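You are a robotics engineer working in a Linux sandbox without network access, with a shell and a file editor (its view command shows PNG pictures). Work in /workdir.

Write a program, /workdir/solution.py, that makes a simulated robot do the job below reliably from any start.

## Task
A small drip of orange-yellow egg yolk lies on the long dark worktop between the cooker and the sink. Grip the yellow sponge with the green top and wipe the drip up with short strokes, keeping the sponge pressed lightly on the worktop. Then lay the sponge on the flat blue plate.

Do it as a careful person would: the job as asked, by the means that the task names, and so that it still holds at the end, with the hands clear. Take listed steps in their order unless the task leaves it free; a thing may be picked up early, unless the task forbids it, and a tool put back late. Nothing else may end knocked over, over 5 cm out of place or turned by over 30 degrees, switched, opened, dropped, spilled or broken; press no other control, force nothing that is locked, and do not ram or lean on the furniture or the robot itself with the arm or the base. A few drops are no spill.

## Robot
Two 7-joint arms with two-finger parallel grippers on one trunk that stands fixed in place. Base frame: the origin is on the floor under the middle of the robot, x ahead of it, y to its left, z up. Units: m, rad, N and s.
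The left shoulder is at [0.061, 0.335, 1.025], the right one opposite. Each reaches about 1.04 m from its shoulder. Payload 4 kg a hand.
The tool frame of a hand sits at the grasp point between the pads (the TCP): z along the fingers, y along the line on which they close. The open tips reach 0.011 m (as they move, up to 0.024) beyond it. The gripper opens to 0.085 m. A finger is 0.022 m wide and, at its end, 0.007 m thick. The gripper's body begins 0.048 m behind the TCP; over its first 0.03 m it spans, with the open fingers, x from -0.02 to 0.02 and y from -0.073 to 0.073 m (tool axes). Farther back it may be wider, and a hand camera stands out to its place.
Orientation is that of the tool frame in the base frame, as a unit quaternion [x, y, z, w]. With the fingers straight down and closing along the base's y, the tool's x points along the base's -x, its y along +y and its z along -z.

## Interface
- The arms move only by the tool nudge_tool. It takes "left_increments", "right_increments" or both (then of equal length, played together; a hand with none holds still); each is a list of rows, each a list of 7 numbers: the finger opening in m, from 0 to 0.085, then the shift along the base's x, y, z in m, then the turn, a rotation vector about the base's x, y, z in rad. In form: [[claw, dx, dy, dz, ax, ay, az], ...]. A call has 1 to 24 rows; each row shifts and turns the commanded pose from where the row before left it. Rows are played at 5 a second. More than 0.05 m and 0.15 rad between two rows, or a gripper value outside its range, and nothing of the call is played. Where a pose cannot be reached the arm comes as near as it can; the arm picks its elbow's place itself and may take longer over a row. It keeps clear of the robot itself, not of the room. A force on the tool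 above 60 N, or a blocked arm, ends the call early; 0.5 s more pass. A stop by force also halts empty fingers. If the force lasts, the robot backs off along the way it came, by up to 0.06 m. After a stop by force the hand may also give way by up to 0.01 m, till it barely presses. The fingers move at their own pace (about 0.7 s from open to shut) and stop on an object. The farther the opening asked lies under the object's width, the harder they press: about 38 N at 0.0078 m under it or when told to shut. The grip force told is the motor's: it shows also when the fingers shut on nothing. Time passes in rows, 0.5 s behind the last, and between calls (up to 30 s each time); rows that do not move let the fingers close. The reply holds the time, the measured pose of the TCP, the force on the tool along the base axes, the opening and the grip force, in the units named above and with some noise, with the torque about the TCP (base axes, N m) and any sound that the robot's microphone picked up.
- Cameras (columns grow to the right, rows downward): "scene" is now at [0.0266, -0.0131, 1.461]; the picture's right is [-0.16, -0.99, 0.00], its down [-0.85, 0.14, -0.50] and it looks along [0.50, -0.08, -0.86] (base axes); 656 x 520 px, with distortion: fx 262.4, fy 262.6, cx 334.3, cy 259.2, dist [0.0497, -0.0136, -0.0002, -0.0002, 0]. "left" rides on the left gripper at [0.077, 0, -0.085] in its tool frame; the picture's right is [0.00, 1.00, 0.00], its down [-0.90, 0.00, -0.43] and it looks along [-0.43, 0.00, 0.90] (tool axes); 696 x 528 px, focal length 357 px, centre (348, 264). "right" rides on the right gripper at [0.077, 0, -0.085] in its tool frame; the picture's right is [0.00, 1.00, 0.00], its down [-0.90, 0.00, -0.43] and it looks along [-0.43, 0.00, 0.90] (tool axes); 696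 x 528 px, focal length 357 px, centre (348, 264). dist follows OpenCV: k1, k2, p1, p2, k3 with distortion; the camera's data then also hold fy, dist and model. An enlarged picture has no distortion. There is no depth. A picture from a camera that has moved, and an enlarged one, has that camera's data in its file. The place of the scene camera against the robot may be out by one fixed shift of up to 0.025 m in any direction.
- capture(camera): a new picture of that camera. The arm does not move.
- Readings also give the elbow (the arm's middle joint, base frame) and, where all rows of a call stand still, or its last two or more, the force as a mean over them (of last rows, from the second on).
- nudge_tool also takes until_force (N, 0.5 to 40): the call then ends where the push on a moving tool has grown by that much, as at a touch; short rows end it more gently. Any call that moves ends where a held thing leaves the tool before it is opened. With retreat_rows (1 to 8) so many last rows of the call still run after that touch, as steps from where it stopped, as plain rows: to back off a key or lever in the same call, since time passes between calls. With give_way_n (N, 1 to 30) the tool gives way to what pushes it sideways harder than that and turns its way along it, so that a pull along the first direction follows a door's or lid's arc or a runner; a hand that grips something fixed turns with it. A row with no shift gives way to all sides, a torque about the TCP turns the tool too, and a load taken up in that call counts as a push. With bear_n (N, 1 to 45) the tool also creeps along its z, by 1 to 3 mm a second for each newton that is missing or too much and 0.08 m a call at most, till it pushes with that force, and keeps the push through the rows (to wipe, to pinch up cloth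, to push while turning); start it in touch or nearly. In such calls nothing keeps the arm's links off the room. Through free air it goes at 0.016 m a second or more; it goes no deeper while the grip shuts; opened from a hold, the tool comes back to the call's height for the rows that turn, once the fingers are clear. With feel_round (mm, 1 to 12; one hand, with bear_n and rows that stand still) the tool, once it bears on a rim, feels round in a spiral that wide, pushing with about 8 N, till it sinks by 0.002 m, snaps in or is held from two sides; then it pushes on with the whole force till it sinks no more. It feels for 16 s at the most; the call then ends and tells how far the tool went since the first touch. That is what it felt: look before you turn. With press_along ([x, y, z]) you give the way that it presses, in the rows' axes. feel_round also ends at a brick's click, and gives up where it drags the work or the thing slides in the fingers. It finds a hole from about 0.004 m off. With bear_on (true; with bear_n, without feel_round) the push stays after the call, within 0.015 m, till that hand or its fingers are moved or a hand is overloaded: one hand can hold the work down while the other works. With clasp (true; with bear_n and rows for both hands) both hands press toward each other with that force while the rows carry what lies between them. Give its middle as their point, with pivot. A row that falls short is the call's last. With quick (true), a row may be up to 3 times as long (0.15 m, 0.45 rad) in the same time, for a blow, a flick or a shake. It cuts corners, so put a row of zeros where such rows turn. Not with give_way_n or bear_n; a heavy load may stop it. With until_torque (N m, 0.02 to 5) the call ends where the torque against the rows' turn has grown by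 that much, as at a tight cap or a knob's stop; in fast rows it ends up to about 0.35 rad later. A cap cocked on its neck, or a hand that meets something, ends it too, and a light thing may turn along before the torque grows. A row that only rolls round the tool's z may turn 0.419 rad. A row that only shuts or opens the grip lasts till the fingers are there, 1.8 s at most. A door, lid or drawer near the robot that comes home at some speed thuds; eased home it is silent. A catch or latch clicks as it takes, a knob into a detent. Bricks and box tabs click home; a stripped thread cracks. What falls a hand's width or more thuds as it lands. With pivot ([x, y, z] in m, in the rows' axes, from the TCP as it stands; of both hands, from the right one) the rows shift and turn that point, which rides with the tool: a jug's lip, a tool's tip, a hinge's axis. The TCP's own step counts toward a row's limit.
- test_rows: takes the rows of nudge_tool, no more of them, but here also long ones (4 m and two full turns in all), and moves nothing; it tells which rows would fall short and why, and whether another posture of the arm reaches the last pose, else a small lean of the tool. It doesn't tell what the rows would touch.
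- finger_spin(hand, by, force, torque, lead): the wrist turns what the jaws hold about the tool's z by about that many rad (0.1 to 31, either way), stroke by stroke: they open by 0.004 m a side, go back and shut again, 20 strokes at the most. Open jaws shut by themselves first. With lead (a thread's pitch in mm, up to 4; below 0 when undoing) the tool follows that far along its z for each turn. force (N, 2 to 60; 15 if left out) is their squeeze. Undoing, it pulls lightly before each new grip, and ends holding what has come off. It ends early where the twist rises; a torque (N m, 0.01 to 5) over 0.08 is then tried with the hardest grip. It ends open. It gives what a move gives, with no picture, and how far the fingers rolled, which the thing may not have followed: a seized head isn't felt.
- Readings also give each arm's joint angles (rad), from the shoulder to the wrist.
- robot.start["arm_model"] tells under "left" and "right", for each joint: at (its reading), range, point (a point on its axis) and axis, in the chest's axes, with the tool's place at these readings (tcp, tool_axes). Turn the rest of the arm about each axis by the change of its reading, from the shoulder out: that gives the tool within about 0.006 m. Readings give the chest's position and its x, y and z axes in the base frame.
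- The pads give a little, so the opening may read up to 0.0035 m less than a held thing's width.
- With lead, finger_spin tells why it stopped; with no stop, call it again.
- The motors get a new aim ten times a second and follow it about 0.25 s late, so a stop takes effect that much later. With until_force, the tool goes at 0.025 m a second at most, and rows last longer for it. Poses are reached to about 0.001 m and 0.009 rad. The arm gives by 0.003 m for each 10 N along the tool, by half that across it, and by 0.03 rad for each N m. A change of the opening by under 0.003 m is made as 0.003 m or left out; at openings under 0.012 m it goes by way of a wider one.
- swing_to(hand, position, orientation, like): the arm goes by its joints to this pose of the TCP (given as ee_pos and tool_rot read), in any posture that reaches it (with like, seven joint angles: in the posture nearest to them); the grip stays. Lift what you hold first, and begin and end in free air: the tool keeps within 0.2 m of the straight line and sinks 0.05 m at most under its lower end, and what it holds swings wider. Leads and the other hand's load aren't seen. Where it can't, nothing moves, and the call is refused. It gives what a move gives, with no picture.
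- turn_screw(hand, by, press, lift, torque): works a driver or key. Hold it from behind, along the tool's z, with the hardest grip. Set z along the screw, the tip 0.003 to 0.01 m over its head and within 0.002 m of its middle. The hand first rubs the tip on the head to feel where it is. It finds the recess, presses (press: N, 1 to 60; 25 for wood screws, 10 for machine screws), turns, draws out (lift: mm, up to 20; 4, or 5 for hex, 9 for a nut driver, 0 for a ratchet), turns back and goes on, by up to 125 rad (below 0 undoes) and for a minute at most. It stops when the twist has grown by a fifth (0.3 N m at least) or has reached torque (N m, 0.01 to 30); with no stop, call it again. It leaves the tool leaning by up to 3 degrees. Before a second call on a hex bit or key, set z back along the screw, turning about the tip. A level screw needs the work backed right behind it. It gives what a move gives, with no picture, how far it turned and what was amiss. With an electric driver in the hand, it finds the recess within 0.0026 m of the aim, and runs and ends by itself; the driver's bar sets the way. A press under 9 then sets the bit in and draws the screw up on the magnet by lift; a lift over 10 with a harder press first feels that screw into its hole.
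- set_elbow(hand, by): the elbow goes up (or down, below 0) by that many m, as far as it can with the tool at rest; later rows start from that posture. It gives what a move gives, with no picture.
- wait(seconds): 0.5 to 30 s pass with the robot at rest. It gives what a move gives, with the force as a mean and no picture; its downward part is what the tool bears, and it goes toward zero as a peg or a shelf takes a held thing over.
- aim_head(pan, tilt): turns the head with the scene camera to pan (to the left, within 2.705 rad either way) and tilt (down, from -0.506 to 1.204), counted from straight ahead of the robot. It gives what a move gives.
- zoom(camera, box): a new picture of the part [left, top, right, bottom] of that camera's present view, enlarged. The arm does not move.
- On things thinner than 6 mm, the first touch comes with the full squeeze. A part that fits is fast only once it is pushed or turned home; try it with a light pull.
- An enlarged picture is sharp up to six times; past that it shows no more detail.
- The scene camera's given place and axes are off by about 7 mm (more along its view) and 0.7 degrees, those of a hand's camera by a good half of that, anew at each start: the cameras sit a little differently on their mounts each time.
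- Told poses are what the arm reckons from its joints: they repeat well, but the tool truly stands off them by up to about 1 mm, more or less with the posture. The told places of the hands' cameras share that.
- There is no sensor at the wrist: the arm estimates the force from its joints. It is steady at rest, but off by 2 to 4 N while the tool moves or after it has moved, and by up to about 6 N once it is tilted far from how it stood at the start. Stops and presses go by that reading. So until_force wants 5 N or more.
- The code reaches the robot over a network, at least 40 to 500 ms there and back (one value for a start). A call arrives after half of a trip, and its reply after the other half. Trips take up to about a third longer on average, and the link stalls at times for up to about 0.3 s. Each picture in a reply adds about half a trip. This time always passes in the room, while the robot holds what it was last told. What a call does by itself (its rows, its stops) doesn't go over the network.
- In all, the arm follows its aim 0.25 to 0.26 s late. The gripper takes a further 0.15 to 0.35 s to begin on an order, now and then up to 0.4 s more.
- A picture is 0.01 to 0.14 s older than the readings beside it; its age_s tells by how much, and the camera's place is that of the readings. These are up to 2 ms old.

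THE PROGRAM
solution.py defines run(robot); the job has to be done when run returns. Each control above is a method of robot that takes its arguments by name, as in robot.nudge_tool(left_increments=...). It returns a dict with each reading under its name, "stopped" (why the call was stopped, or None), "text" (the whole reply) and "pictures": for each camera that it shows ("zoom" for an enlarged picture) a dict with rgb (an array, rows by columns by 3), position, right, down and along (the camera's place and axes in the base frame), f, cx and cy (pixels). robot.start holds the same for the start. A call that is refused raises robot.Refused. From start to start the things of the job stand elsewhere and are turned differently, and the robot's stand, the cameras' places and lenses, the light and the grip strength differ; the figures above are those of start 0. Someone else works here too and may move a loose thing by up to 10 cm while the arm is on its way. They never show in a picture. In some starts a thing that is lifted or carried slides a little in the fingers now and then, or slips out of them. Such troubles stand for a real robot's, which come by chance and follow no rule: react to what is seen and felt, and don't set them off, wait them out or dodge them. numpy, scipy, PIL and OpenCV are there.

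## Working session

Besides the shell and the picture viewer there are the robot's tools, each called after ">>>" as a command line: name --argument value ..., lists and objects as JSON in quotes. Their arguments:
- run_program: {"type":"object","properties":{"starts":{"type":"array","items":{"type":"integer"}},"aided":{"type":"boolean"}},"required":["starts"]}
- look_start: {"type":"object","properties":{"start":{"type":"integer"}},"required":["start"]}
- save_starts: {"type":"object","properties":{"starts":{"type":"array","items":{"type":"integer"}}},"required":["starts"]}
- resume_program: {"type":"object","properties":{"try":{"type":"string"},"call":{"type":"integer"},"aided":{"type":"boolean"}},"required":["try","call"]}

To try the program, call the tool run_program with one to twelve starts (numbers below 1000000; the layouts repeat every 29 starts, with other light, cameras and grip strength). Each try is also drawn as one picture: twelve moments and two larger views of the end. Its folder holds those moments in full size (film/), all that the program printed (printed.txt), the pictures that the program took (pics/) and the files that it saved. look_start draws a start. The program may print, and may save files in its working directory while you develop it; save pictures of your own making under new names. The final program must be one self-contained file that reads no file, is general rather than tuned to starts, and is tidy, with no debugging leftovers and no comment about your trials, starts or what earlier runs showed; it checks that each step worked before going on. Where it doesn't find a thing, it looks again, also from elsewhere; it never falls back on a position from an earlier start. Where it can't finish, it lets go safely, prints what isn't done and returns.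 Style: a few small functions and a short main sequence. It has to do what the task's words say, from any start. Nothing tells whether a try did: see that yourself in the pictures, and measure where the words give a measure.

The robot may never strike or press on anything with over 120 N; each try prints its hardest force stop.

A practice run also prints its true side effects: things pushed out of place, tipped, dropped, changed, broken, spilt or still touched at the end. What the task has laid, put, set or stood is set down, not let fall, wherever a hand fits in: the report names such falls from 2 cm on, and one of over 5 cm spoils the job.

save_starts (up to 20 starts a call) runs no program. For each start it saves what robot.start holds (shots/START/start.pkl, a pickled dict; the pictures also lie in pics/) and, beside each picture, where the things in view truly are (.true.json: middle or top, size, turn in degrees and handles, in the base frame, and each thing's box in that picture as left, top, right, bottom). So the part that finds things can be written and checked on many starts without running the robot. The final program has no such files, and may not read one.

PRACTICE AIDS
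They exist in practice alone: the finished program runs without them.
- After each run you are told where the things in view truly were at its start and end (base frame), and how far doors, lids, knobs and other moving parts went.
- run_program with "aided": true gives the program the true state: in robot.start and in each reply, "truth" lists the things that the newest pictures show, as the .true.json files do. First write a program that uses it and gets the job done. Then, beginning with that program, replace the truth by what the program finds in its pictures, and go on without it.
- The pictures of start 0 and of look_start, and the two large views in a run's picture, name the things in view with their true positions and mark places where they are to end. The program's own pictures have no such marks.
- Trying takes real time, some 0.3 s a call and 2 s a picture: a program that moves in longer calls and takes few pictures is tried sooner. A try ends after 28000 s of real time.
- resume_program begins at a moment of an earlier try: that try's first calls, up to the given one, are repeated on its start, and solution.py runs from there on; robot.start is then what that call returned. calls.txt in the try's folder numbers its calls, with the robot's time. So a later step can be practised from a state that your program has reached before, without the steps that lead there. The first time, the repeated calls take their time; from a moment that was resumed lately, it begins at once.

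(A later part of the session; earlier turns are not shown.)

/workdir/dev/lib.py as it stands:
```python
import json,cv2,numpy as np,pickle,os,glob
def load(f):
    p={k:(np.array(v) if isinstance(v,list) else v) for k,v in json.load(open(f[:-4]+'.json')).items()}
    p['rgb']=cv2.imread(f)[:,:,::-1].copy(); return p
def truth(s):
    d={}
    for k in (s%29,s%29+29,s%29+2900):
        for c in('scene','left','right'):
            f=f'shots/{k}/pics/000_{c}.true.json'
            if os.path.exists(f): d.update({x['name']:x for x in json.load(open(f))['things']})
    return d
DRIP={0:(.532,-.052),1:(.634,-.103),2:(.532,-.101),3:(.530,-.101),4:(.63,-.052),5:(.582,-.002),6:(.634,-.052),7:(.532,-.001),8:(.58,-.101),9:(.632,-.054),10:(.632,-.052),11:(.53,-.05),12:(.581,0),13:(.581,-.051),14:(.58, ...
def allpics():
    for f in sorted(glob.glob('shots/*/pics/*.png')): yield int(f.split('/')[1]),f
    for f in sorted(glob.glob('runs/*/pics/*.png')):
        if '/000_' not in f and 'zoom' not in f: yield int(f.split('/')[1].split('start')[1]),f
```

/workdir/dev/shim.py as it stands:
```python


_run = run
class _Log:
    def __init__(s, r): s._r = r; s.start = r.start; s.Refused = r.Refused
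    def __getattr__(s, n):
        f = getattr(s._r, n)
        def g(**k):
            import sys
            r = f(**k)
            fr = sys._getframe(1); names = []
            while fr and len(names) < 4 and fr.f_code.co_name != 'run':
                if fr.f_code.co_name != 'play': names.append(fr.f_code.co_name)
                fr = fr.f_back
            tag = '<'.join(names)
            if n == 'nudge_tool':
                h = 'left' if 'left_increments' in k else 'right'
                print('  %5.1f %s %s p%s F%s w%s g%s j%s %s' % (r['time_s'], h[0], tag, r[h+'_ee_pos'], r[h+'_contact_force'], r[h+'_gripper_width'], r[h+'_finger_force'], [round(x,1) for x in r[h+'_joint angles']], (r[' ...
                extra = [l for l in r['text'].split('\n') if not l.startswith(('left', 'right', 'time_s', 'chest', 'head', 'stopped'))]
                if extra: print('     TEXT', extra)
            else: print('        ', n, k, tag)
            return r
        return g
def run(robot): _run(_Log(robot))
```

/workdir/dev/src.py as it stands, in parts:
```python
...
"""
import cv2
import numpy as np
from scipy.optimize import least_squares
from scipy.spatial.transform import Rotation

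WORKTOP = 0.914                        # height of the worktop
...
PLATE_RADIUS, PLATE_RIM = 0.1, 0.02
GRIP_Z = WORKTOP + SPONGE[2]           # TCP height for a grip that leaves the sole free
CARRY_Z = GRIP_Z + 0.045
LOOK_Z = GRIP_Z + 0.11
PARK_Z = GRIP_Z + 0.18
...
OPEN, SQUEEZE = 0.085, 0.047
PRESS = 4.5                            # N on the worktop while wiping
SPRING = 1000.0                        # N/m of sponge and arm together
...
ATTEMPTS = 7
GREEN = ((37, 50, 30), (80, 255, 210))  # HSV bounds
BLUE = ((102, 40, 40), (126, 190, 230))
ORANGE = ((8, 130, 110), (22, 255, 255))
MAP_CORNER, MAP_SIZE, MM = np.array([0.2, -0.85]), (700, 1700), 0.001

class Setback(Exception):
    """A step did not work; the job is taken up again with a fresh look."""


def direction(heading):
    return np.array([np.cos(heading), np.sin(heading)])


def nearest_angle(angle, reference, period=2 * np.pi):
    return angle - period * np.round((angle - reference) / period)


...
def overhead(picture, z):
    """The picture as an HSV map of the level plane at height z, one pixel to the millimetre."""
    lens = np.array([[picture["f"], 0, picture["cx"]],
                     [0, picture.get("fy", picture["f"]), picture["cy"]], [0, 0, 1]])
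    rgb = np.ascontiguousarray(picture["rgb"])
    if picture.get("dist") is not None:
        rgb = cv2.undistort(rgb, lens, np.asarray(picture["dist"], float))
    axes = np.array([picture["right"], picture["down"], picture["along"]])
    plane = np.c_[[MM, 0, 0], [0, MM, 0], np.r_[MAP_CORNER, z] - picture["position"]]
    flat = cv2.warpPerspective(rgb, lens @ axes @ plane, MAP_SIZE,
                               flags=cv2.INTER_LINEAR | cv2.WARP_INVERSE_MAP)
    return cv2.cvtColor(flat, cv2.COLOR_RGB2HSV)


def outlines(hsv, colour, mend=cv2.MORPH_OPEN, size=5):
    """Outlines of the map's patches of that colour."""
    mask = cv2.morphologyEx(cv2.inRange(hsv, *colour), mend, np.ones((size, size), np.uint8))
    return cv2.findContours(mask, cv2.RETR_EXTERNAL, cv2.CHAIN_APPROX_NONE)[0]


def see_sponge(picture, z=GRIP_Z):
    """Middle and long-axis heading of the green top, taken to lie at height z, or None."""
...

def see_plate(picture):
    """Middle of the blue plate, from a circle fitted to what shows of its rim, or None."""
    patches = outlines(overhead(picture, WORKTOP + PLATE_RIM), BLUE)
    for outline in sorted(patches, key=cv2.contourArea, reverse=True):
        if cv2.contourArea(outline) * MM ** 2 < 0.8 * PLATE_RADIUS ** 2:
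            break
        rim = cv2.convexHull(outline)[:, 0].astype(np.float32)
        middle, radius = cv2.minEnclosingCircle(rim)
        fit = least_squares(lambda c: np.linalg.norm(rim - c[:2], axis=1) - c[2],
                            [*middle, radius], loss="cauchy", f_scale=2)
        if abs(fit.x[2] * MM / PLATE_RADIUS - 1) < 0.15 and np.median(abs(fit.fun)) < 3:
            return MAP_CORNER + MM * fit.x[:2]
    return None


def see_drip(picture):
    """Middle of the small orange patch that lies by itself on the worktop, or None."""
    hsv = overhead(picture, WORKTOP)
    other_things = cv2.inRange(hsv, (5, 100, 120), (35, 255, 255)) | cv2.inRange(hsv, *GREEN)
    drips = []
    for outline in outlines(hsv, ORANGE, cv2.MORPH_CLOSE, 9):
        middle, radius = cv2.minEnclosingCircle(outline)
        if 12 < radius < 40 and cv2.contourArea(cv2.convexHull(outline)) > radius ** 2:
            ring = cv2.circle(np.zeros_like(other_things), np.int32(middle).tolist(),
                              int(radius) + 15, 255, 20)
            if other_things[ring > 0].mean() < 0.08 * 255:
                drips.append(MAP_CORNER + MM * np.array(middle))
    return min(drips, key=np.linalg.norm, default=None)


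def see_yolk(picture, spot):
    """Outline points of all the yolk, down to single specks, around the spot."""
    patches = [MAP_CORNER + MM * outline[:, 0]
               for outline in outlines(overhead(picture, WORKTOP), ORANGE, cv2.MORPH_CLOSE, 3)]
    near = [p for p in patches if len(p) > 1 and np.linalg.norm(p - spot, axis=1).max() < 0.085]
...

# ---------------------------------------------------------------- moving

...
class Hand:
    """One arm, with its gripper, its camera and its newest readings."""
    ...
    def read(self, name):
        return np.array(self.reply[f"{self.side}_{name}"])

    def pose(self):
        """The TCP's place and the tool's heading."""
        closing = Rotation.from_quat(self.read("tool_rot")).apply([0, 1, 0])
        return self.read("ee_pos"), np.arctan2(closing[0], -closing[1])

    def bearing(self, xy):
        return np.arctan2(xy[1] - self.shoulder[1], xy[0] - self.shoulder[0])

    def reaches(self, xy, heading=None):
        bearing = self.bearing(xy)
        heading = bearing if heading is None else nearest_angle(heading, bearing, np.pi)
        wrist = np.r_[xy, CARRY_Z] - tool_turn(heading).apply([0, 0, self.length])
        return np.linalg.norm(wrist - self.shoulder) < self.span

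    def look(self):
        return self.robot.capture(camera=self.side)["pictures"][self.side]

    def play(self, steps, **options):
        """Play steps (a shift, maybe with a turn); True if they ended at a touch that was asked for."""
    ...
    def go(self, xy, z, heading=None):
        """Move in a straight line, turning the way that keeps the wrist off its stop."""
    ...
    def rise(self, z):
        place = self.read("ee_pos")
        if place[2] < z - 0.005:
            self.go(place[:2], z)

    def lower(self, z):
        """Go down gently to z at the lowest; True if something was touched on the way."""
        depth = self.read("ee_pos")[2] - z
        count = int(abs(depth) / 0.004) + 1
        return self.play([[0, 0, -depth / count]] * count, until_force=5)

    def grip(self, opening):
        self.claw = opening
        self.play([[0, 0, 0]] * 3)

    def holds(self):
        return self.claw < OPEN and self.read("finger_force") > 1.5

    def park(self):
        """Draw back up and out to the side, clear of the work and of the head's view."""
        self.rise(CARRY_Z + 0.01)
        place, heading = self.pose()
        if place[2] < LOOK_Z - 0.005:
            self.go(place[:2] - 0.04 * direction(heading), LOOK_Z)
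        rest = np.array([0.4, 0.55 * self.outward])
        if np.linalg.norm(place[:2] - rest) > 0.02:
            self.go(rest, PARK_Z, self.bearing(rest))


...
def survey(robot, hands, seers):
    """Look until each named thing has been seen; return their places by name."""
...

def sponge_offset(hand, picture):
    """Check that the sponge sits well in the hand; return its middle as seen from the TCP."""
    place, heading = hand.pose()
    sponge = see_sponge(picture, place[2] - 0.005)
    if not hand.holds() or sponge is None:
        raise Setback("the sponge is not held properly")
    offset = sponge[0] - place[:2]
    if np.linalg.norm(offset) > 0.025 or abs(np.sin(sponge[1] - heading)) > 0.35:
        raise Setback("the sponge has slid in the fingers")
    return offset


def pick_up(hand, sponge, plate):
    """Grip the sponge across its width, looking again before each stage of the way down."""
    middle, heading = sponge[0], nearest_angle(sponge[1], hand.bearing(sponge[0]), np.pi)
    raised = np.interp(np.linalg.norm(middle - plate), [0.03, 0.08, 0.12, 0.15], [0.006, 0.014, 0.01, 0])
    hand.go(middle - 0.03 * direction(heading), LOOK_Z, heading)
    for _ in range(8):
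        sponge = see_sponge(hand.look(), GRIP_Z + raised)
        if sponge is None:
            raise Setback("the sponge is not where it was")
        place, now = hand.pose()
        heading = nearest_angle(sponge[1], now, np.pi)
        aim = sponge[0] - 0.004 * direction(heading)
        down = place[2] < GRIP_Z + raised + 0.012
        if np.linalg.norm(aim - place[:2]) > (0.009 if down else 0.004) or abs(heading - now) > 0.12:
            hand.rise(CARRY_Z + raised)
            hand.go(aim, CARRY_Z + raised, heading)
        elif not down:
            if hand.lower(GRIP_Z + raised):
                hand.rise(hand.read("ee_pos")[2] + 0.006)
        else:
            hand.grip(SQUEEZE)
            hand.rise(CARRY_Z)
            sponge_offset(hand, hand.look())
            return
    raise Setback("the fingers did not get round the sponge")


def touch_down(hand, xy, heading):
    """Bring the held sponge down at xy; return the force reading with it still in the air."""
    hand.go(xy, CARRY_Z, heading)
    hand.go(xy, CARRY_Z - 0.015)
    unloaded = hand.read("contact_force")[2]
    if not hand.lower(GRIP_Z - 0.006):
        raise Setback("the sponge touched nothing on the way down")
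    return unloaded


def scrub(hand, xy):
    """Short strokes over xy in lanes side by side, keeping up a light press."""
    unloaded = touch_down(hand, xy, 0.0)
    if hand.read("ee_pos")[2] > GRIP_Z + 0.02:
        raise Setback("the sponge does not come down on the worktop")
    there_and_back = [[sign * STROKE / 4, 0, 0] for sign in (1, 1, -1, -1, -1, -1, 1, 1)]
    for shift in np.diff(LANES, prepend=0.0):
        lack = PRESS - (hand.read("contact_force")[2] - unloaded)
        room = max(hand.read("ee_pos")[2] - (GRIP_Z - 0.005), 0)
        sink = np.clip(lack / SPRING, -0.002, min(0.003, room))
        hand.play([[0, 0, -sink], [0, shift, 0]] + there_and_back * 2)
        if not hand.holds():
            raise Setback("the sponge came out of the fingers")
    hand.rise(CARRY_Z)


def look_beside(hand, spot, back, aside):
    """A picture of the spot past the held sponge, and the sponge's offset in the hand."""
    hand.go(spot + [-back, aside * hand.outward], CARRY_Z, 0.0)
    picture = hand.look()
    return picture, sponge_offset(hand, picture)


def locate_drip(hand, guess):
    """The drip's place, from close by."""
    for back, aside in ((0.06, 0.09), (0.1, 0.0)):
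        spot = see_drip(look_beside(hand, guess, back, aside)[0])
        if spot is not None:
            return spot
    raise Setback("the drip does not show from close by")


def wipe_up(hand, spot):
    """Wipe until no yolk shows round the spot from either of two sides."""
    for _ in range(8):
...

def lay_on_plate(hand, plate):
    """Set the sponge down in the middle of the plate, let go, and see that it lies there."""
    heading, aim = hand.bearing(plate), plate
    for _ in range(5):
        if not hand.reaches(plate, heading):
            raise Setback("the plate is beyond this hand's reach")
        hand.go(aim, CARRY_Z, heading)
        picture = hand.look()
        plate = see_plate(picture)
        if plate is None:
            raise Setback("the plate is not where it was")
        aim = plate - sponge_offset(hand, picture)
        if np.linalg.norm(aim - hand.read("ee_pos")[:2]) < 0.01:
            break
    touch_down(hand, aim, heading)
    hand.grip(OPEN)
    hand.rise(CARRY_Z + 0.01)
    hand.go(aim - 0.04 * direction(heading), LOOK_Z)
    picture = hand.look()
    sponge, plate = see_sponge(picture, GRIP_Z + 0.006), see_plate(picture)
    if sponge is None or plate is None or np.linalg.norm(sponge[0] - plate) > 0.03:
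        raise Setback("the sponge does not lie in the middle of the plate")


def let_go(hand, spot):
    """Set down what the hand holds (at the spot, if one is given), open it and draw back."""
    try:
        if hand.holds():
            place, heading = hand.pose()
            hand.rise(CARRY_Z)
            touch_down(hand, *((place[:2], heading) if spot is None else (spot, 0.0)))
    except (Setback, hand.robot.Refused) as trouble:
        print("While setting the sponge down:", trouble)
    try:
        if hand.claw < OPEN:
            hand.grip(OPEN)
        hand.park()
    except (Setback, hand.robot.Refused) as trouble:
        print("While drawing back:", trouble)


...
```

```bash
cd /workdir; python3 - <<'E'
import re
s=open('dev/src.py').read()
def sub(a,b,new):
    global s
    i=s.index(a); j=s.index(b,i) if b else len(s)
    s=s[:i]+new+s[j:]
s=s.replace("import cv2\nimport numpy as np\nfrom scipy.optimize import least_squares\n","from contextlib import suppress\n\nimport cv2\nimport numpy as np\n")
s=s.replace("CARRY_Z = GRIP_Z + 0.045\n","LOWEST_Z = GRIP_Z - 0.008              # the fingertips come down to the worktop here\nCARRY_Z = GRIP_Z + 0.045\n")
sub("ORANGE = ","class Setback",'''ORANGE = ((8, 95, 90), (24, 255, 255))  # yolk, but wood and crust as well
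YOLK = ((12, 165, 140), (22, 255, 255))
THIN_YOLK = ((8, 125, 105), (22, 255, 255))
MAP_CORNER, MAP_SIZE, MM = np.array([0.25, -0.8]), (600, 1600), 0.001


''')
sub("def see_plate","# ---------------------------------------------------------------- moving",'''def see_plate(picture):
    """Middle of the plate-sized circle that is most blue inside and least outside, or None."""
    blue = cv2.inRange(overhead(picture, WORKTOP + PLATE_RIM), *BLUE).astype(np.float32) / 255
    beyond_rim = np.hypot(*np.mgrid[-115:116, -115:116]) - PLATE_RADIUS / MM
    inside, outside = abs(beyond_rim + 5) < 5, abs(beyond_rim - 5) < 5
    share = cv2.filter2D(blue, -1, inside / inside.sum() - outside / outside.sum(),
                         borderType=cv2.BORDER_CONSTANT)
    _, best, _, middle = cv2.minMaxLoc(share)
    return MAP_CORNER + MM * np.array(middle) if best > 0.2 else None


def orange_patches(picture, colour, widest):
    """For each small orange patch on the worktop, those of its points that have that colour."""
    hsv = overhead(picture, WORKTOP)
    matching = cv2.inRange(hsv, *colour)
    for outline in outlines(hsv, ORANGE, cv2.MORPH_CLOSE):
        x, y, w, h = cv2.boundingRect(outline)
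        if max(w, h) * MM < widest and x + w < MAP_SIZE[0]:
            yield MAP_CORNER + MM * (np.argwhere(matching[y:y + h, x:x + w])[:, ::-1] + (x, y))


def see_drip(picture):
    """Middle of the largest patch of yolk, or None."""
    drip = max(orange_patches(picture, YOLK, 0.08), key=len, default=[])
    return (drip.min(axis=0) + drip.max(axis=0)) / 2 if len(drip) > 120 else None


def see_yolk(picture, spot):
    """The points of all the yolk around the spot, down to single specks."""
    points = np.vstack([np.empty((0, 2)), *orange_patches(picture, THIN_YOLK, 0.11)])
    return points[np.linalg.norm(points - spot, axis=1) < 0.085]


''')
sub("    def lower(self","    def park",'''    def lower(self, z):
        """Go down gently to z at the lowest; True if something was touched on the way."""
        depth, unloaded = self.read("ee_pos")[2] - z, self.read("contact_force")[2]
        count = int(abs(depth) / 0.004) + 1
        stopped = self.play([[0, 0, -depth / count]] * count, until_force=5)
        return stopped or self.read("contact_force")[2] - unloaded > 3.5

    def grip(self, opening):
        self.claw = opening
        self.play([[0, 0, 0]] * 3)

    def holds(self):
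        """Whether the shut fingers press on something; a weak reading is taken once more."""
        if self.claw < OPEN and self.read("finger_force") < HELD:
            self.reply = self.robot.wait(seconds=1.0)
        return self.claw < OPEN and self.read("finger_force") >= HELD

''')
s=s.replace("PRESS = 4.5 ","HELD = 1.5                             # N of grip that tell a full hand from an empty one\nPRESS = 4.5 ")
sub("def sponge_offset","def sponge_offset",'''def locate_drip(hand, guess):
    """The drip's place, from straight above it or else from nearby."""
    for shift in ([-0.03, 0.0], [-0.08, 0.06 * hand.outward]):
        hand.go(guess + shift, LOOK_Z, 0.0)
        spot = see_drip(hand.look())
        if spot is not None:
            return spot
    raise Setback("the drip does not show from close by")


''')
sub("def pick_up","def touch_down",'''def pick_up(hand, sponge, plate):
    """Grip the sponge across its width, looking again at each stage; return where it lay."""
    middle, heading = sponge[0], nearest_angle(sponge[1], hand.bearing(sponge[0]), np.pi)
    raised = np.interp(np.linalg.norm(middle - plate), [0.03, 0.08, 0.12, 0.15], [0.006, 0.014, 0.01, 0])
    hand.go(middle - 0.03 * direction(heading), LOOK_Z, heading)
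    for _ in range(8):
        sponge = see_sponge(hand.look(), GRIP_Z + raised)
        if sponge is None:
            raise Setback("the sponge is not where it was")
        place, now = hand.pose()
        heading = nearest_angle(sponge[1], now, np.pi)
        aim = sponge[0] - 0.004 * direction(heading)
        miss = np.linalg.norm(aim - place[:2]) + 0.03 * abs(heading - now)
        if place[2] < GRIP_Z + raised + 0.01 and miss < 0.01:
            hand.grip(SQUEEZE)
            hand.rise(CARRY_Z)
            sponge_offset(hand, hand.look())
            return aim, heading
        if abs(place[2] - CARRY_Z - raised) < 0.01 and miss < 0.006:
            hand.lower(GRIP_Z + raised)
        else:
            hand.rise(CARRY_Z + raised)
            hand.go(aim, CARRY_Z + raised, heading)
    raise Setback("the fingers did not get round the sponge")


''')
s=s.replace("hand.lower(GRIP_Z - 0.006)","hand.lower(LOWEST_Z)")
s=s.replace('room = max(hand.read("ee_pos")[2] - (GRIP_Z - 0.005), 0)','room = max(hand.read("ee_pos")[2] - LOWEST_Z - 0.003, 0)')
sub("def look_beside","def lay_on_plate",'''def inspect(hand, spot):
    """Look past the held sponge, from two sides if need be; return the yolk and the sponge's offset."""
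    for back, aside in ((0.04, 0.115), (0.11, 0.0)):
        hand.go(spot + [-back, aside * hand.outward], CARRY_Z, 0.0)
        picture = hand.look()
        yolk, offset = see_yolk(picture, spot), sponge_offset(hand, picture)
        if len(yolk):
            break
    return yolk, offset


def wipe_up(hand, spot, begun):
    """Wipe until no yolk shows round the spot; at least once, unless that was done before."""
    for _ in range(6):
        yolk, offset = inspect(hand, spot)
        if begun and not len(yolk):
            return
        scrub(hand, (np.median(yolk, axis=0) if len(yolk) else spot) - offset)
        begun = True
    raise Setback("specks of yolk are left")


''')
s=s.replace("heading, aim = hand.bearing(plate), plate\n","heading = hand.bearing(plate)\n    aim = plate - 0.03 * direction(heading)\n")
sub("def let_go",None,'''def let_go(hand, rest):
    """Set down what the hand holds, at the free place `rest` if it can, open it and draw back."""
    regardless = suppress(Setback, hand.robot.Refused)
    with regardless:
        if rest is not None and hand.holds() and hand.reaches(*rest):
            hand.rise(CARRY_Z)
            hand.go(rest[0], CARRY_Z, nearest_angle(rest[1], hand.bearing(rest[0]), np.pi))
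    with regardless:
        if hand.holds():
            hand.lower(LOWEST_Z)
    with regardless:
        if hand.claw < OPEN:
            hand.grip(OPEN)
    with regardless:
        hand.park()


def run(robot):
    hands = [Hand(robot, "right"), Hand(robot, "left")]
    spot, rest, wiped = None, None, False
    for _ in range(ATTEMPTS):
        for hand in hands:
            let_go(hand, rest)
        try:
            seers = {"sponge": see_sponge, "plate": see_plate}
            seen = survey(robot, hands, seers if spot is not None else {**seers, "drip": see_drip})
            hand = max(hands, key=lambda h: (h.reaches(*seen["sponge"]), h.reaches(seen["plate"])))
            if spot is None:
                spot = locate_drip(hand, seen["drip"])
            found_at = pick_up(hand, seen["sponge"], seen["plate"])
            rest = rest or found_at
            wipe_up(hand, spot, wiped)
            wiped, rest = True, (spot, 0.0)
            lay_on_plate(hand, seen["plate"])
            hand.park()
            print("Done: the drip is wiped up and the sponge lies on the plate.")
            return
        except (Setback, robot.Refused) as trouble:
            print("Taking the job up again:", trouble)
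    for hand in hands:
        let_go(hand, rest)
    print("Not done:", "laying" if wiped else "wiping up the drip and laying", "the sponge on the plate.")
''')
open('dev/src.py','w').write(s)
E
cat > dev/t3.py <<'E'
import sys,collections
from lib import *
import src
from src import *
st=collections.defaultdict(list)
for s,f in allpics():
    if len(sys.argv)>1 and not any(a in f for a in sys.argv[1:]): continue
    p=load(f); cam='scene' if 'scene' in f else 'hand'; T=truth(s)
    if s%29 not in DRIP: continue
    d=see_drip(p); b=see_plate(p)
    e=None if d is None else np.linalg.norm(d-DRIP[s%29]); st[f[:4],cam,'drip'].append(np.nan if e is None else e)
    if e and e>(0.045 if cam=='scene' else .02): print('drip?',f,d.round(3))
    e=None if b is None else np.linalg.norm(b-T['side plate']['centre'][:2]); st[f[:4],cam,'plate'].append(np.nan if e is None else e)
    if e and e>(0.045 if cam=='scene' else .018): print('plate?',f,b.round(3),round(e,3))
for k,v in st.items(): v=np.array(v); print(k,len(v),'none',np.isnan(v).sum(),np.nanpercentile(v*1e3,[50,90,100]).round(1))
E
time python3 dev/t3.py
```

```text
drip? shots/7/pics/000_left.png [0.516 0.023]
drip? runs/005_start1/pics/126_left.png [ 0.611 -0.1  ]
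drip? runs/005_start1/pics/129_left.png [ 0.606 -0.099]
drip? runs/005_start18/pics/014_right.png [ 0.624 -0.069]
('shot', 'hand', 'drip') 120 none 32 [ 6.  12.5 28.8]
('shot', 'hand', 'plate') 120 none 33 [ 4.5  9.  16.3]
('shot', 'scene', 'drip') 60 none 3 [14.  25.3 35.8]
('shot', 'scene', 'plate') 60 none 0 [13.8 25.3 33.6]
('runs', 'hand', 'drip') 160 none 116 [ 7.6 16.  28.4]
('runs', 'hand', 'plate') 160 none 117 [ 5.1  7.3 11.4]
('runs', 'scene', 'drip') 48 none 26 [14.8 24.3 28.6]
('runs', 'scene', 'plate') 48 none 0 [25.3 30.3 30.8]
real	0m21.030s
user	0m21.403s
sys	0m2.230s
```

```bash
cd /workdir; cat > dev/t4.py <<'E'
from lib import *
from src import *
C=[];F=[];ims=[]
for s,f in allpics():
    p=load(f); 
    if s%29 not in DRIP: continue
    P=[q for q in orange_patches(p,((12,155,140),(22,255,255)),0.08) if len(q)]
    t=[len(q) for q in P if np.linalg.norm(q.mean(0)-DRIP[s%29])<.05]; o=[(len(q),f,q.mean(0).round(2)) for q in P if np.linalg.norm(q.mean(0)-DRIP[s%29])>=.05]
    if 'scene' in f and f.startswith('shots'):
        C.append(max(t,default=0))
        if see_drip(p) is None:
            h=cv2.cvtColor(overhead(p,WORKTOP),cv2.COLOR_HSV2BGR); x,y=((np.array(DRIP[s%29])-MAP_CORNER)/MM).astype(int); ims.append(cv2.resize(h[y-70:y+70,x-70:x+70],None,fx=2,fy=2)); print(f,t)
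    F+=o
print(sorted(C)[:12]); print(sorted(F,key=lambda x:-x[0])[:8]); cv2.imwrite('dev/m0.png',np.hstack(ims))
for n in('042','199'): print(see_plate(load(f'runs/005_start10/pics/{n}_left.png')))
E
python3 dev/t4.py; grep -ho '{"name": "pasta bowl[^}]*}' shots/3/pics/*.true.json shots/15/pics/*.true.json | head -3
```

```text
shots/35/pics/000_scene.png []
shots/40/pics/000_scene.png []
shots/44/pics/000_scene.png []
[0, 0, 0, 381, 404, 537, 540, 581, 595, 653, 703, 724]
[(380, 'shots/11/pics/000_right.png', array([0.66, 0.19])), (298, 'shots/15/pics/000_right.png', array([ 0.55, -0.38])), (270, 'shots/45/pics/000_left.png', array([ 0.51, -0.12])), (191, 'runs/005_start1/pics/114_right.png', array([ 0.76, -0.11])), (147, 'shots/2911/pics/000_left.png', array([ 0.66, -0.08])), (137, 'shots/9/pics/000_right.png', array([0.77, 0.21])), (95, 'shots/0/pics/000_right.png', array([0.66, 0.2 ])), (90, 'shots/2910/pics/000_left.png', array([ 0.63, -0.2 ]))]
[0.584 0.369]
[0.584 0.37 ]
{"name": "pasta bowl", "centre": [0.74, -0.28, 0.936], "size": [0.23, 0.226, 0.045], "yaw": -90.0, "tilt": 0, "foot_top_z": [0.914, 0.959], "box": [0, 396, 88, 428]}
{"name": "pasta bowl", "centre": [0.74, -0.28, 0.936], "size": [0.23, 0.226, 0.045], "yaw": -90.0, "tilt": 0, "foot_top_z": [0.914, 0.959], "box": [189, 399, 382, 524]}
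{"name": "pasta bowl", "centre": [0.74, -0.28, 0.936], "size": [0.23, 0.226, 0.045], "yaw": -90.0, "tilt": 0, "foot_top_z": [0.914, 0.959], "box": [481, 131, 586, 197]}
```

View /workdir/dev/m0.png

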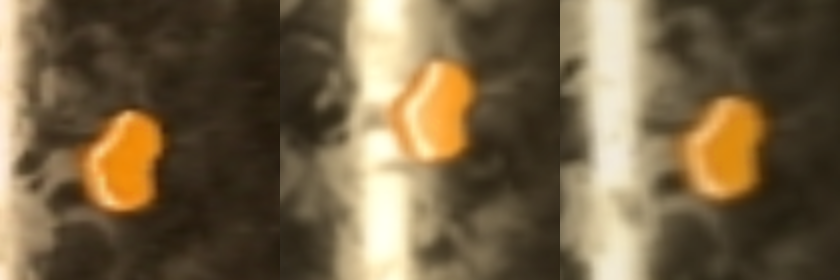

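```bash
cd /workdir; cat > dev/t5.py <<'E'
from lib import *
from src import *
Hh=[];B=[]
X,Y=np.meshgrid(np.arange(MAP_SIZE[0]),np.arange(MAP_SIZE[1]))
for s,f in allpics():
    if not f.startswith('shots') and 'scene' in f: continue
    if '005_start1/' in f or '005_start18' in f: continue
    p=load(f); h=overhead(p,WORKTOP).astype(float); d=(np.array(DRIP[s%29])-MAP_CORNER)/MM
    c=h[...,1]*h[...,2]/255; r=np.hypot(X-d[0],Y-d[1]); warm=(h[...,0]>=8)&(h[...,0]<=22)
    sp=np.array(truth(s)['sponge']['centre'][:2]); sp=(sp-MAP_CORNER)/MM
    m=(r>(65 if 'scene' in f else 45))&(r<200)&(X<d[0]+65)&warm&(np.hypot(X-sp[0],Y-sp[1])>110)&(X>d[0]-130)&(h[...,2]>100)
    if m.sum()>50: Hh.append((np.percentile(c[m],99).round(),np.percentile(h[...,1][m],99),f))
    m=(abs(X-d[0]-135)<12)&(abs(Y-d[1]-100)<120)&warm&(h[...,1]>90)&(h[...,2]>90)
    if m.sum()>2000: B.append(np.percentile(c[m],[5,50,95]))
Hh.sort(reverse=True); print(len(Hh)); [print(x) for x in Hh[:12]]; print(np.percentile(B,[0,10,50,100],axis=0).round())
for n in('055','066','076'):
    p=load(f'runs/002_start0/pics/{n}_right.png'); h=overhead(p,WORKTOP).astype(float); c=h[...,1]*h[...,2]/255; d=(np.array(DRIP[0])-MAP_CORNER)/MM
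    m=((np.hypot(X-d[0],Y-d[1])<45)&(c>55)&(h[...,0]<24)).astype('u1'); k,l=cv2.connectedComponents(m)
    print(n,[(int((l==i).sum()),int(c[l==i].max()),int(h[...,1][l==i].max())) for i in range(1,k)])
E
python3 dev/t5.py
```

```text
224
(np.float64(94.0), np.float64(156.93), 'shots/2905/pics/000_left.png')
(np.float64(74.0), np.float64(107.0), 'shots/35/pics/000_scene.png')
(np.float64(72.0), np.float64(95.0), 'shots/0/pics/000_left.png')
(np.float64(69.0), np.float64(111.0), 'shots/2908/pics/000_left.png')
(np.float64(68.0), np.float64(142.92999999999995), 'runs/005_start10/pics/192_left.png')
(np.float64(68.0), np.float64(100.0), 'shots/40/pics/000_scene.png')
(np.float64(68.0), np.float64(95.0), 'shots/7/pics/000_right.png')
(np.float64(68.0), np.float64(91.62), 'runs/002_start0/pics/039_right.png')
(np.float64(68.0), np.float64(91.0), 'runs/002_start0/pics/019_right.png')
(np.float64(68.0), np.float64(86.0), 'runs/002_start0/pics/066_right.png')
(np.float64(68.0), np.float64(86.0), 'runs/002_start0/pics/055_right.png')
(np.float64(68.0), np.float64(86.0), 'runs/002_start0/pics/022_right.png')
[[ 42.  71.  93.]
 [ 52.  84. 100.]
 [ 72. 100. 113.]
 [124. 139. 150.]]
055 [(15, 150, 166), (15, 143, 172), (14, 136, 189), (323, 170, 219), (13, 152, 176), (13, 146, 169), (13, 132, 159), (38, 162, 201), (54, 162, 213), (11, 130, 156), (26, 153, 189)]
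066 [(50, 172, 223), (10, 134, 158), (24, 154, 186), (12, 139, 163), (152, 166, 214), (79, 169, 214)]
076 [(9, 137, 156), (48, 160, 213)]
```

```bash
cd /workdir; python3 - <<'E'
s=open('dev/src.py').read()
def sub(a,b,new):
    global s
    i=s.index(a); j=s.index(b,i) if b else len(s)
    s=s[:i]+new+s[j:]
sub("GREEN = ","MAP_CORNER, ",'''GREEN = ((37, 50, 9), (80, 255, 140))     # bounds of hue, saturation and chroma
BLUE = ((102, 40, 12), (126, 190, 140))
ORANGE = ((8, 112, 62), (24, 255, 255))   # yolk, but wood and crust as well
YOLK = ((12, 160, 125), (22, 255, 255))
THIN_YOLK = ((8, 125, 72), (22, 255, 255))
''')
s=s.replace('"""The picture as an HSV map of the level plane at height z, one pixel to the millimetre."""','"""The picture as a map of the level plane at height z: hue, saturation and chroma for each mm."""')
s=s.replace("    return cv2.cvtColor(flat, cv2.COLOR_RGB2HSV)\n","    return np.dstack([cv2.cvtColor(flat, cv2.COLOR_RGB2HSV)[..., :2], np.ptp(flat, axis=2)])\n")
s=s.replace("hsv","colours")
s=s.replace("len(drip) > 120","len(drip) > 200")
open('dev/src.py','w').write(s)
E
python3 dev/t3.py; cat > dev/t6.py <<'E'
from lib import *
from src import *
n=0
for s,f in allpics():
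    if '005_start1/' in f or '005_start18' in f or 'scene' in f: continue
    p=load(f); d=np.array(DRIP[s%29]); y=see_yolk(p,d); far=y[np.linalg.norm(y-d,axis=1)>0.045]
    if len(far): print(f,len(far),((far.mean(0)-d)*1e3).round())
    if f.startswith('runs/002') and len(y): print('  ',f,len(y))
E
python3 dev/t6.py; python3 dev/t1.py | cut -c1-14 | xargs
```

```text
drip? shots/2908/pics/000_right.png [ 0.6   -0.109]
drip? runs/005_start1/pics/126_left.png [ 0.612 -0.1  ]
('shot', 'hand', 'drip') 120 none 34 [ 6.1 12.4 22.2]
('shot', 'hand', 'plate') 120 none 33 [ 5.   9.  16.3]
('shot', 'scene', 'drip') 60 none 2 [14.7 25.4 36.3]
('shot', 'scene', 'plate') 60 none 0 [13.3 25.4 32.7]
('runs', 'hand', 'drip') 160 none 119 [ 7.6 13.9 22.3]
('runs', 'hand', 'plate') 160 none 115 [ 5.1  7.5 12. ]
('runs', 'scene', 'drip') 48 none 26 [14.4 24.1 29.1]
('runs', 'scene', 'plate') 48 none 0 [26.2 30.4 30.8]
shots/2902/pics/000_right.png 51 [-74. -24.]
shots/2905/pics/000_left.png 41 [-48. -19.]
shots/31/pics/000_left.png 2 [-73.  41.]
shots/34/pics/000_left.png 150 [-74.   4.]
shots/45/pics/000_left.png 75 [-54. -63.]
shots/5/pics/000_left.png 15 [-77.   9.]
   runs/002_start0/pics/006_right.png 1838
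   runs/002_start0/pics/009_right.png 167
   runs/002_start0/pics/044_right.png 1656
   runs/002_start0/pics/055_right.png 426
   runs/002_start0/pics/066_right.png 262
   runs/002_start0/pics/076_right.png 50
   runs/002_start0/pics/088_right.png 1
runs/005_start10/pics/064_left.png 2 [14. 61.]
runs/005_start10/pics/116_left.png 1 [16. 59.]
runs/005_start10/pics/192_left.png 2 [15. 58.]
runs/005_start2/pics/018_right.png 2 [-73.  40.]
0 s: 22/ -1 19 1 s: - 15 2 s: 4/ 1 7 3 s: 10/ -1 14 4 s: 27/ -0 18 5 s: 16/ 0 13 6 s: 26/ 1 25 7 s: 4/ 0 5 8 s: 6/ 2 22 9 s: 15/ 0 13 10 s: 25/ -0 2 11 s: 6/ -0 1 12 s: 15/ -0 2 13 s: 13/ 0 14 s: 20/ 0 2 15 s: 40/ 89 2 16 s: 13/ -0 1 17 s: 2/ -0 18 s: 24/ 2 2 19 s: 18/ -0 2 29 s: 18/ 1 2 30 s: 30/ -0 1 31 s: 10/ -0 1 32 s: 29/ -1 2 33 s: 3/ -1 34 s: 13/ 1 1 35 s: 9/ 2 1 36 s: 23/ 0 2 37 s: 7/ 2 1 38 s: 1/ -0 39 s: 10/ -1 1 40 s: 18/ -1 41 s: 17/ 0 1 42 s: 21/ -1 2 43 s: 7/ 1 1 44 s: 8/ -2 1 45 s: 22/ 1 2 46 s: 20/ -1 1 47 s: 13/ 1 1 48 s: 13/ -2 1 2900 s: 12/ -1 2901 s: 15/ 1 2902 s: 9/ 0 2903 s: 8/ -1 2904 s: 18/ -0 2905 s: 5/ 1 2906 s: - 2907 s: 15/ 1 2908 s: 6/ 0 2909 s: 4/ 0 2910 s: 15/ -1 2911 s: 9/ 0 2912 s: 25/ 0 2913 s: 10/ -0 2914 s: 9/ -0 2915 s: - 2916 s: 6/ 1 2917 s: 18/ -1 2918 s: 22/ 2 2919 s: - None
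```

```bash
cd /workdir; cat > dev/t4.py <<'E'
from lib import *
from src import *
ims=[]
for s,f in allpics():
    if 'scene' in f and f.startswith('shots'):
        p=load(f)
        if see_drip(p) is None:
            print(f,[(len(q),q.mean(0).round(2)) for q in orange_patches(p,YOLK,0.2) if len(q)],[(len(q),np.ptp(q,axis=0).round(2)) for q in orange_patches(p,THIN_YOLK,0.2) if len(q)>100])
for n in('064','192'):
    im=cv2.imread(f'runs/005_start10/pics/{n}_left.png'); ims.append(im[150:450,150:600])
cv2.imwrite('dev/m0.png',np.hstack(ims))
E
python3 dev/t4.py
```

```text
shots/2903/pics/000_scene.png [(173, array([ 0.55, -0.1 ]))] [(291, array([0.02, 0.04])), (613, array([0.02, 0.05]))]
shots/2911/pics/000_scene.png [(53, array([ 0.52, -0.04])), (87, array([ 0.55, -0.05]))] [(184, array([0.01, 0.02])), (328, array([0.02, 0.04])), (454, array([0.02, 0.05]))]
```

View /workdir/dev/m0.png

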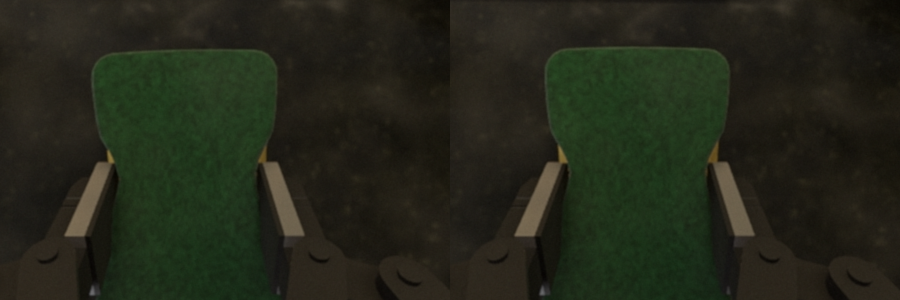

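```bash
cd /workdir; python3 - <<'E'
s=open('dev/src.py').read()
def sub(a,b,new):
    global s
    i=s.index(a); j=s.index(b,i) if b else len(s)
    s=s[:i]+new+s[j:]
s=s.replace("YOLK = ((12, 160, 125)","YOLK = ((12, 152, 115)")
sub("def orange_patches","def see_drip",'''def orange_patches(picture, colour, widest):
    """For each small orange patch, its points of that colour, but for the sponge's own sides."""
    colours = overhead(picture, WORKTOP)
    matching = cv2.inRange(colours, *colour)
    for top in outlines(colours, GREEN, size=15):
        cv2.drawContours(matching, [cv2.convexHull(top)], 0, 0, cv2.FILLED)
        cv2.drawContours(matching, [cv2.convexHull(top)], 0, 0, 16)
    for outline in outlines(colours, ORANGE, cv2.MORPH_CLOSE, 13):
        x, y, w, h = cv2.boundingRect(outline)
        if max(w, h) * MM < widest and x + w < MAP_SIZE[0]:
            yield MAP_CORNER + MM * (np.argwhere(matching[y:y + h, x:x + w])[:, ::-1] + (x, y))


''')
s=s.replace("len(drip) > 200","len(drip) > 150")
sub("def wipe_up","def lay_on_plate",'''def wipe_up(hand, spot, begun):
    """Wipe (once at least, unless begun before) until no yolk shows; True if it came to that."""
    yolk, offset = inspect(hand, spot)
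    for _ in range(6):
        if begun and not len(yolk):
            break
        scrub(hand, (np.median(yolk, axis=0) if len(yolk) else spot) - offset)
        begun = True
        yolk, offset = inspect(hand, spot)
    return not len(yolk)


''')
s=s.replace('''    spot, rest, wiped = None, None, False
''','''    spot, rest, wiped, laid = None, None, False, False
''')
sub("            wipe_up(hand, spot, wiped)",None,'''            wiped = wipe_up(hand, spot, wiped)
            rest = (spot, 0.0) if wiped else rest
            lay_on_plate(hand, seen["plate"])
            laid = True
            break
        except (Setback, robot.Refused) as trouble:
            print("Taking the job up again:", trouble)
    for hand in hands:
        let_go(hand, rest)
    print("The drip is wiped up." if wiped else "Not done: the drip is not wiped up.")
    print("The sponge lies on the plate." if laid else "Not done: the sponge is not on the plate.")
''')
open('dev/src.py','w').write(s)
E
python3 dev/t3.py; python3 dev/t6.py;  cat dev/src.py dev/shim.py > solution.py
```

```text
drip? shots/7/pics/000_left.png [0.524 0.023]
drip? shots/9/pics/000_right.png [0.774 0.216]
drip? runs/005_start1/pics/126_left.png [ 0.608 -0.098]
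drip? runs/005_start18/pics/014_right.png [ 0.624 -0.069]
('shot', 'hand', 'drip') 120 none 29 [  6.1  12.5 305.3]
('shot', 'hand', 'plate') 120 none 33 [ 5.   9.  16.3]
('shot', 'scene', 'drip') 60 none 0 [13.  25.3 34.9]
('shot', 'scene', 'plate') 60 none 0 [13.3 25.4 32.7]
('runs', 'hand', 'drip') 160 none 118 [ 7.8 15.6 26.5]
('runs', 'hand', 'plate') 160 none 115 [ 5.1  7.5 12. ]
('runs', 'scene', 'drip') 48 none 26 [15.  24.1 28.9]
('runs', 'scene', 'plate') 48 none 0 [26.2 30.4 30.8]
shots/2905/pics/000_left.png 25 [-33. -23.]
shots/34/pics/000_left.png 9 [-77.   9.]
shots/45/pics/000_left.png 75 [-54. -63.]
   runs/002_start0/pics/006_right.png 1838
   runs/002_start0/pics/009_right.png 167
   runs/002_start0/pics/044_right.png 1390
   runs/002_start0/pics/055_right.png 420
   runs/002_start0/pics/066_right.png 262
   runs/002_start0/pics/076_right.png 50
   runs/002_start0/pics/088_right.png 1
```

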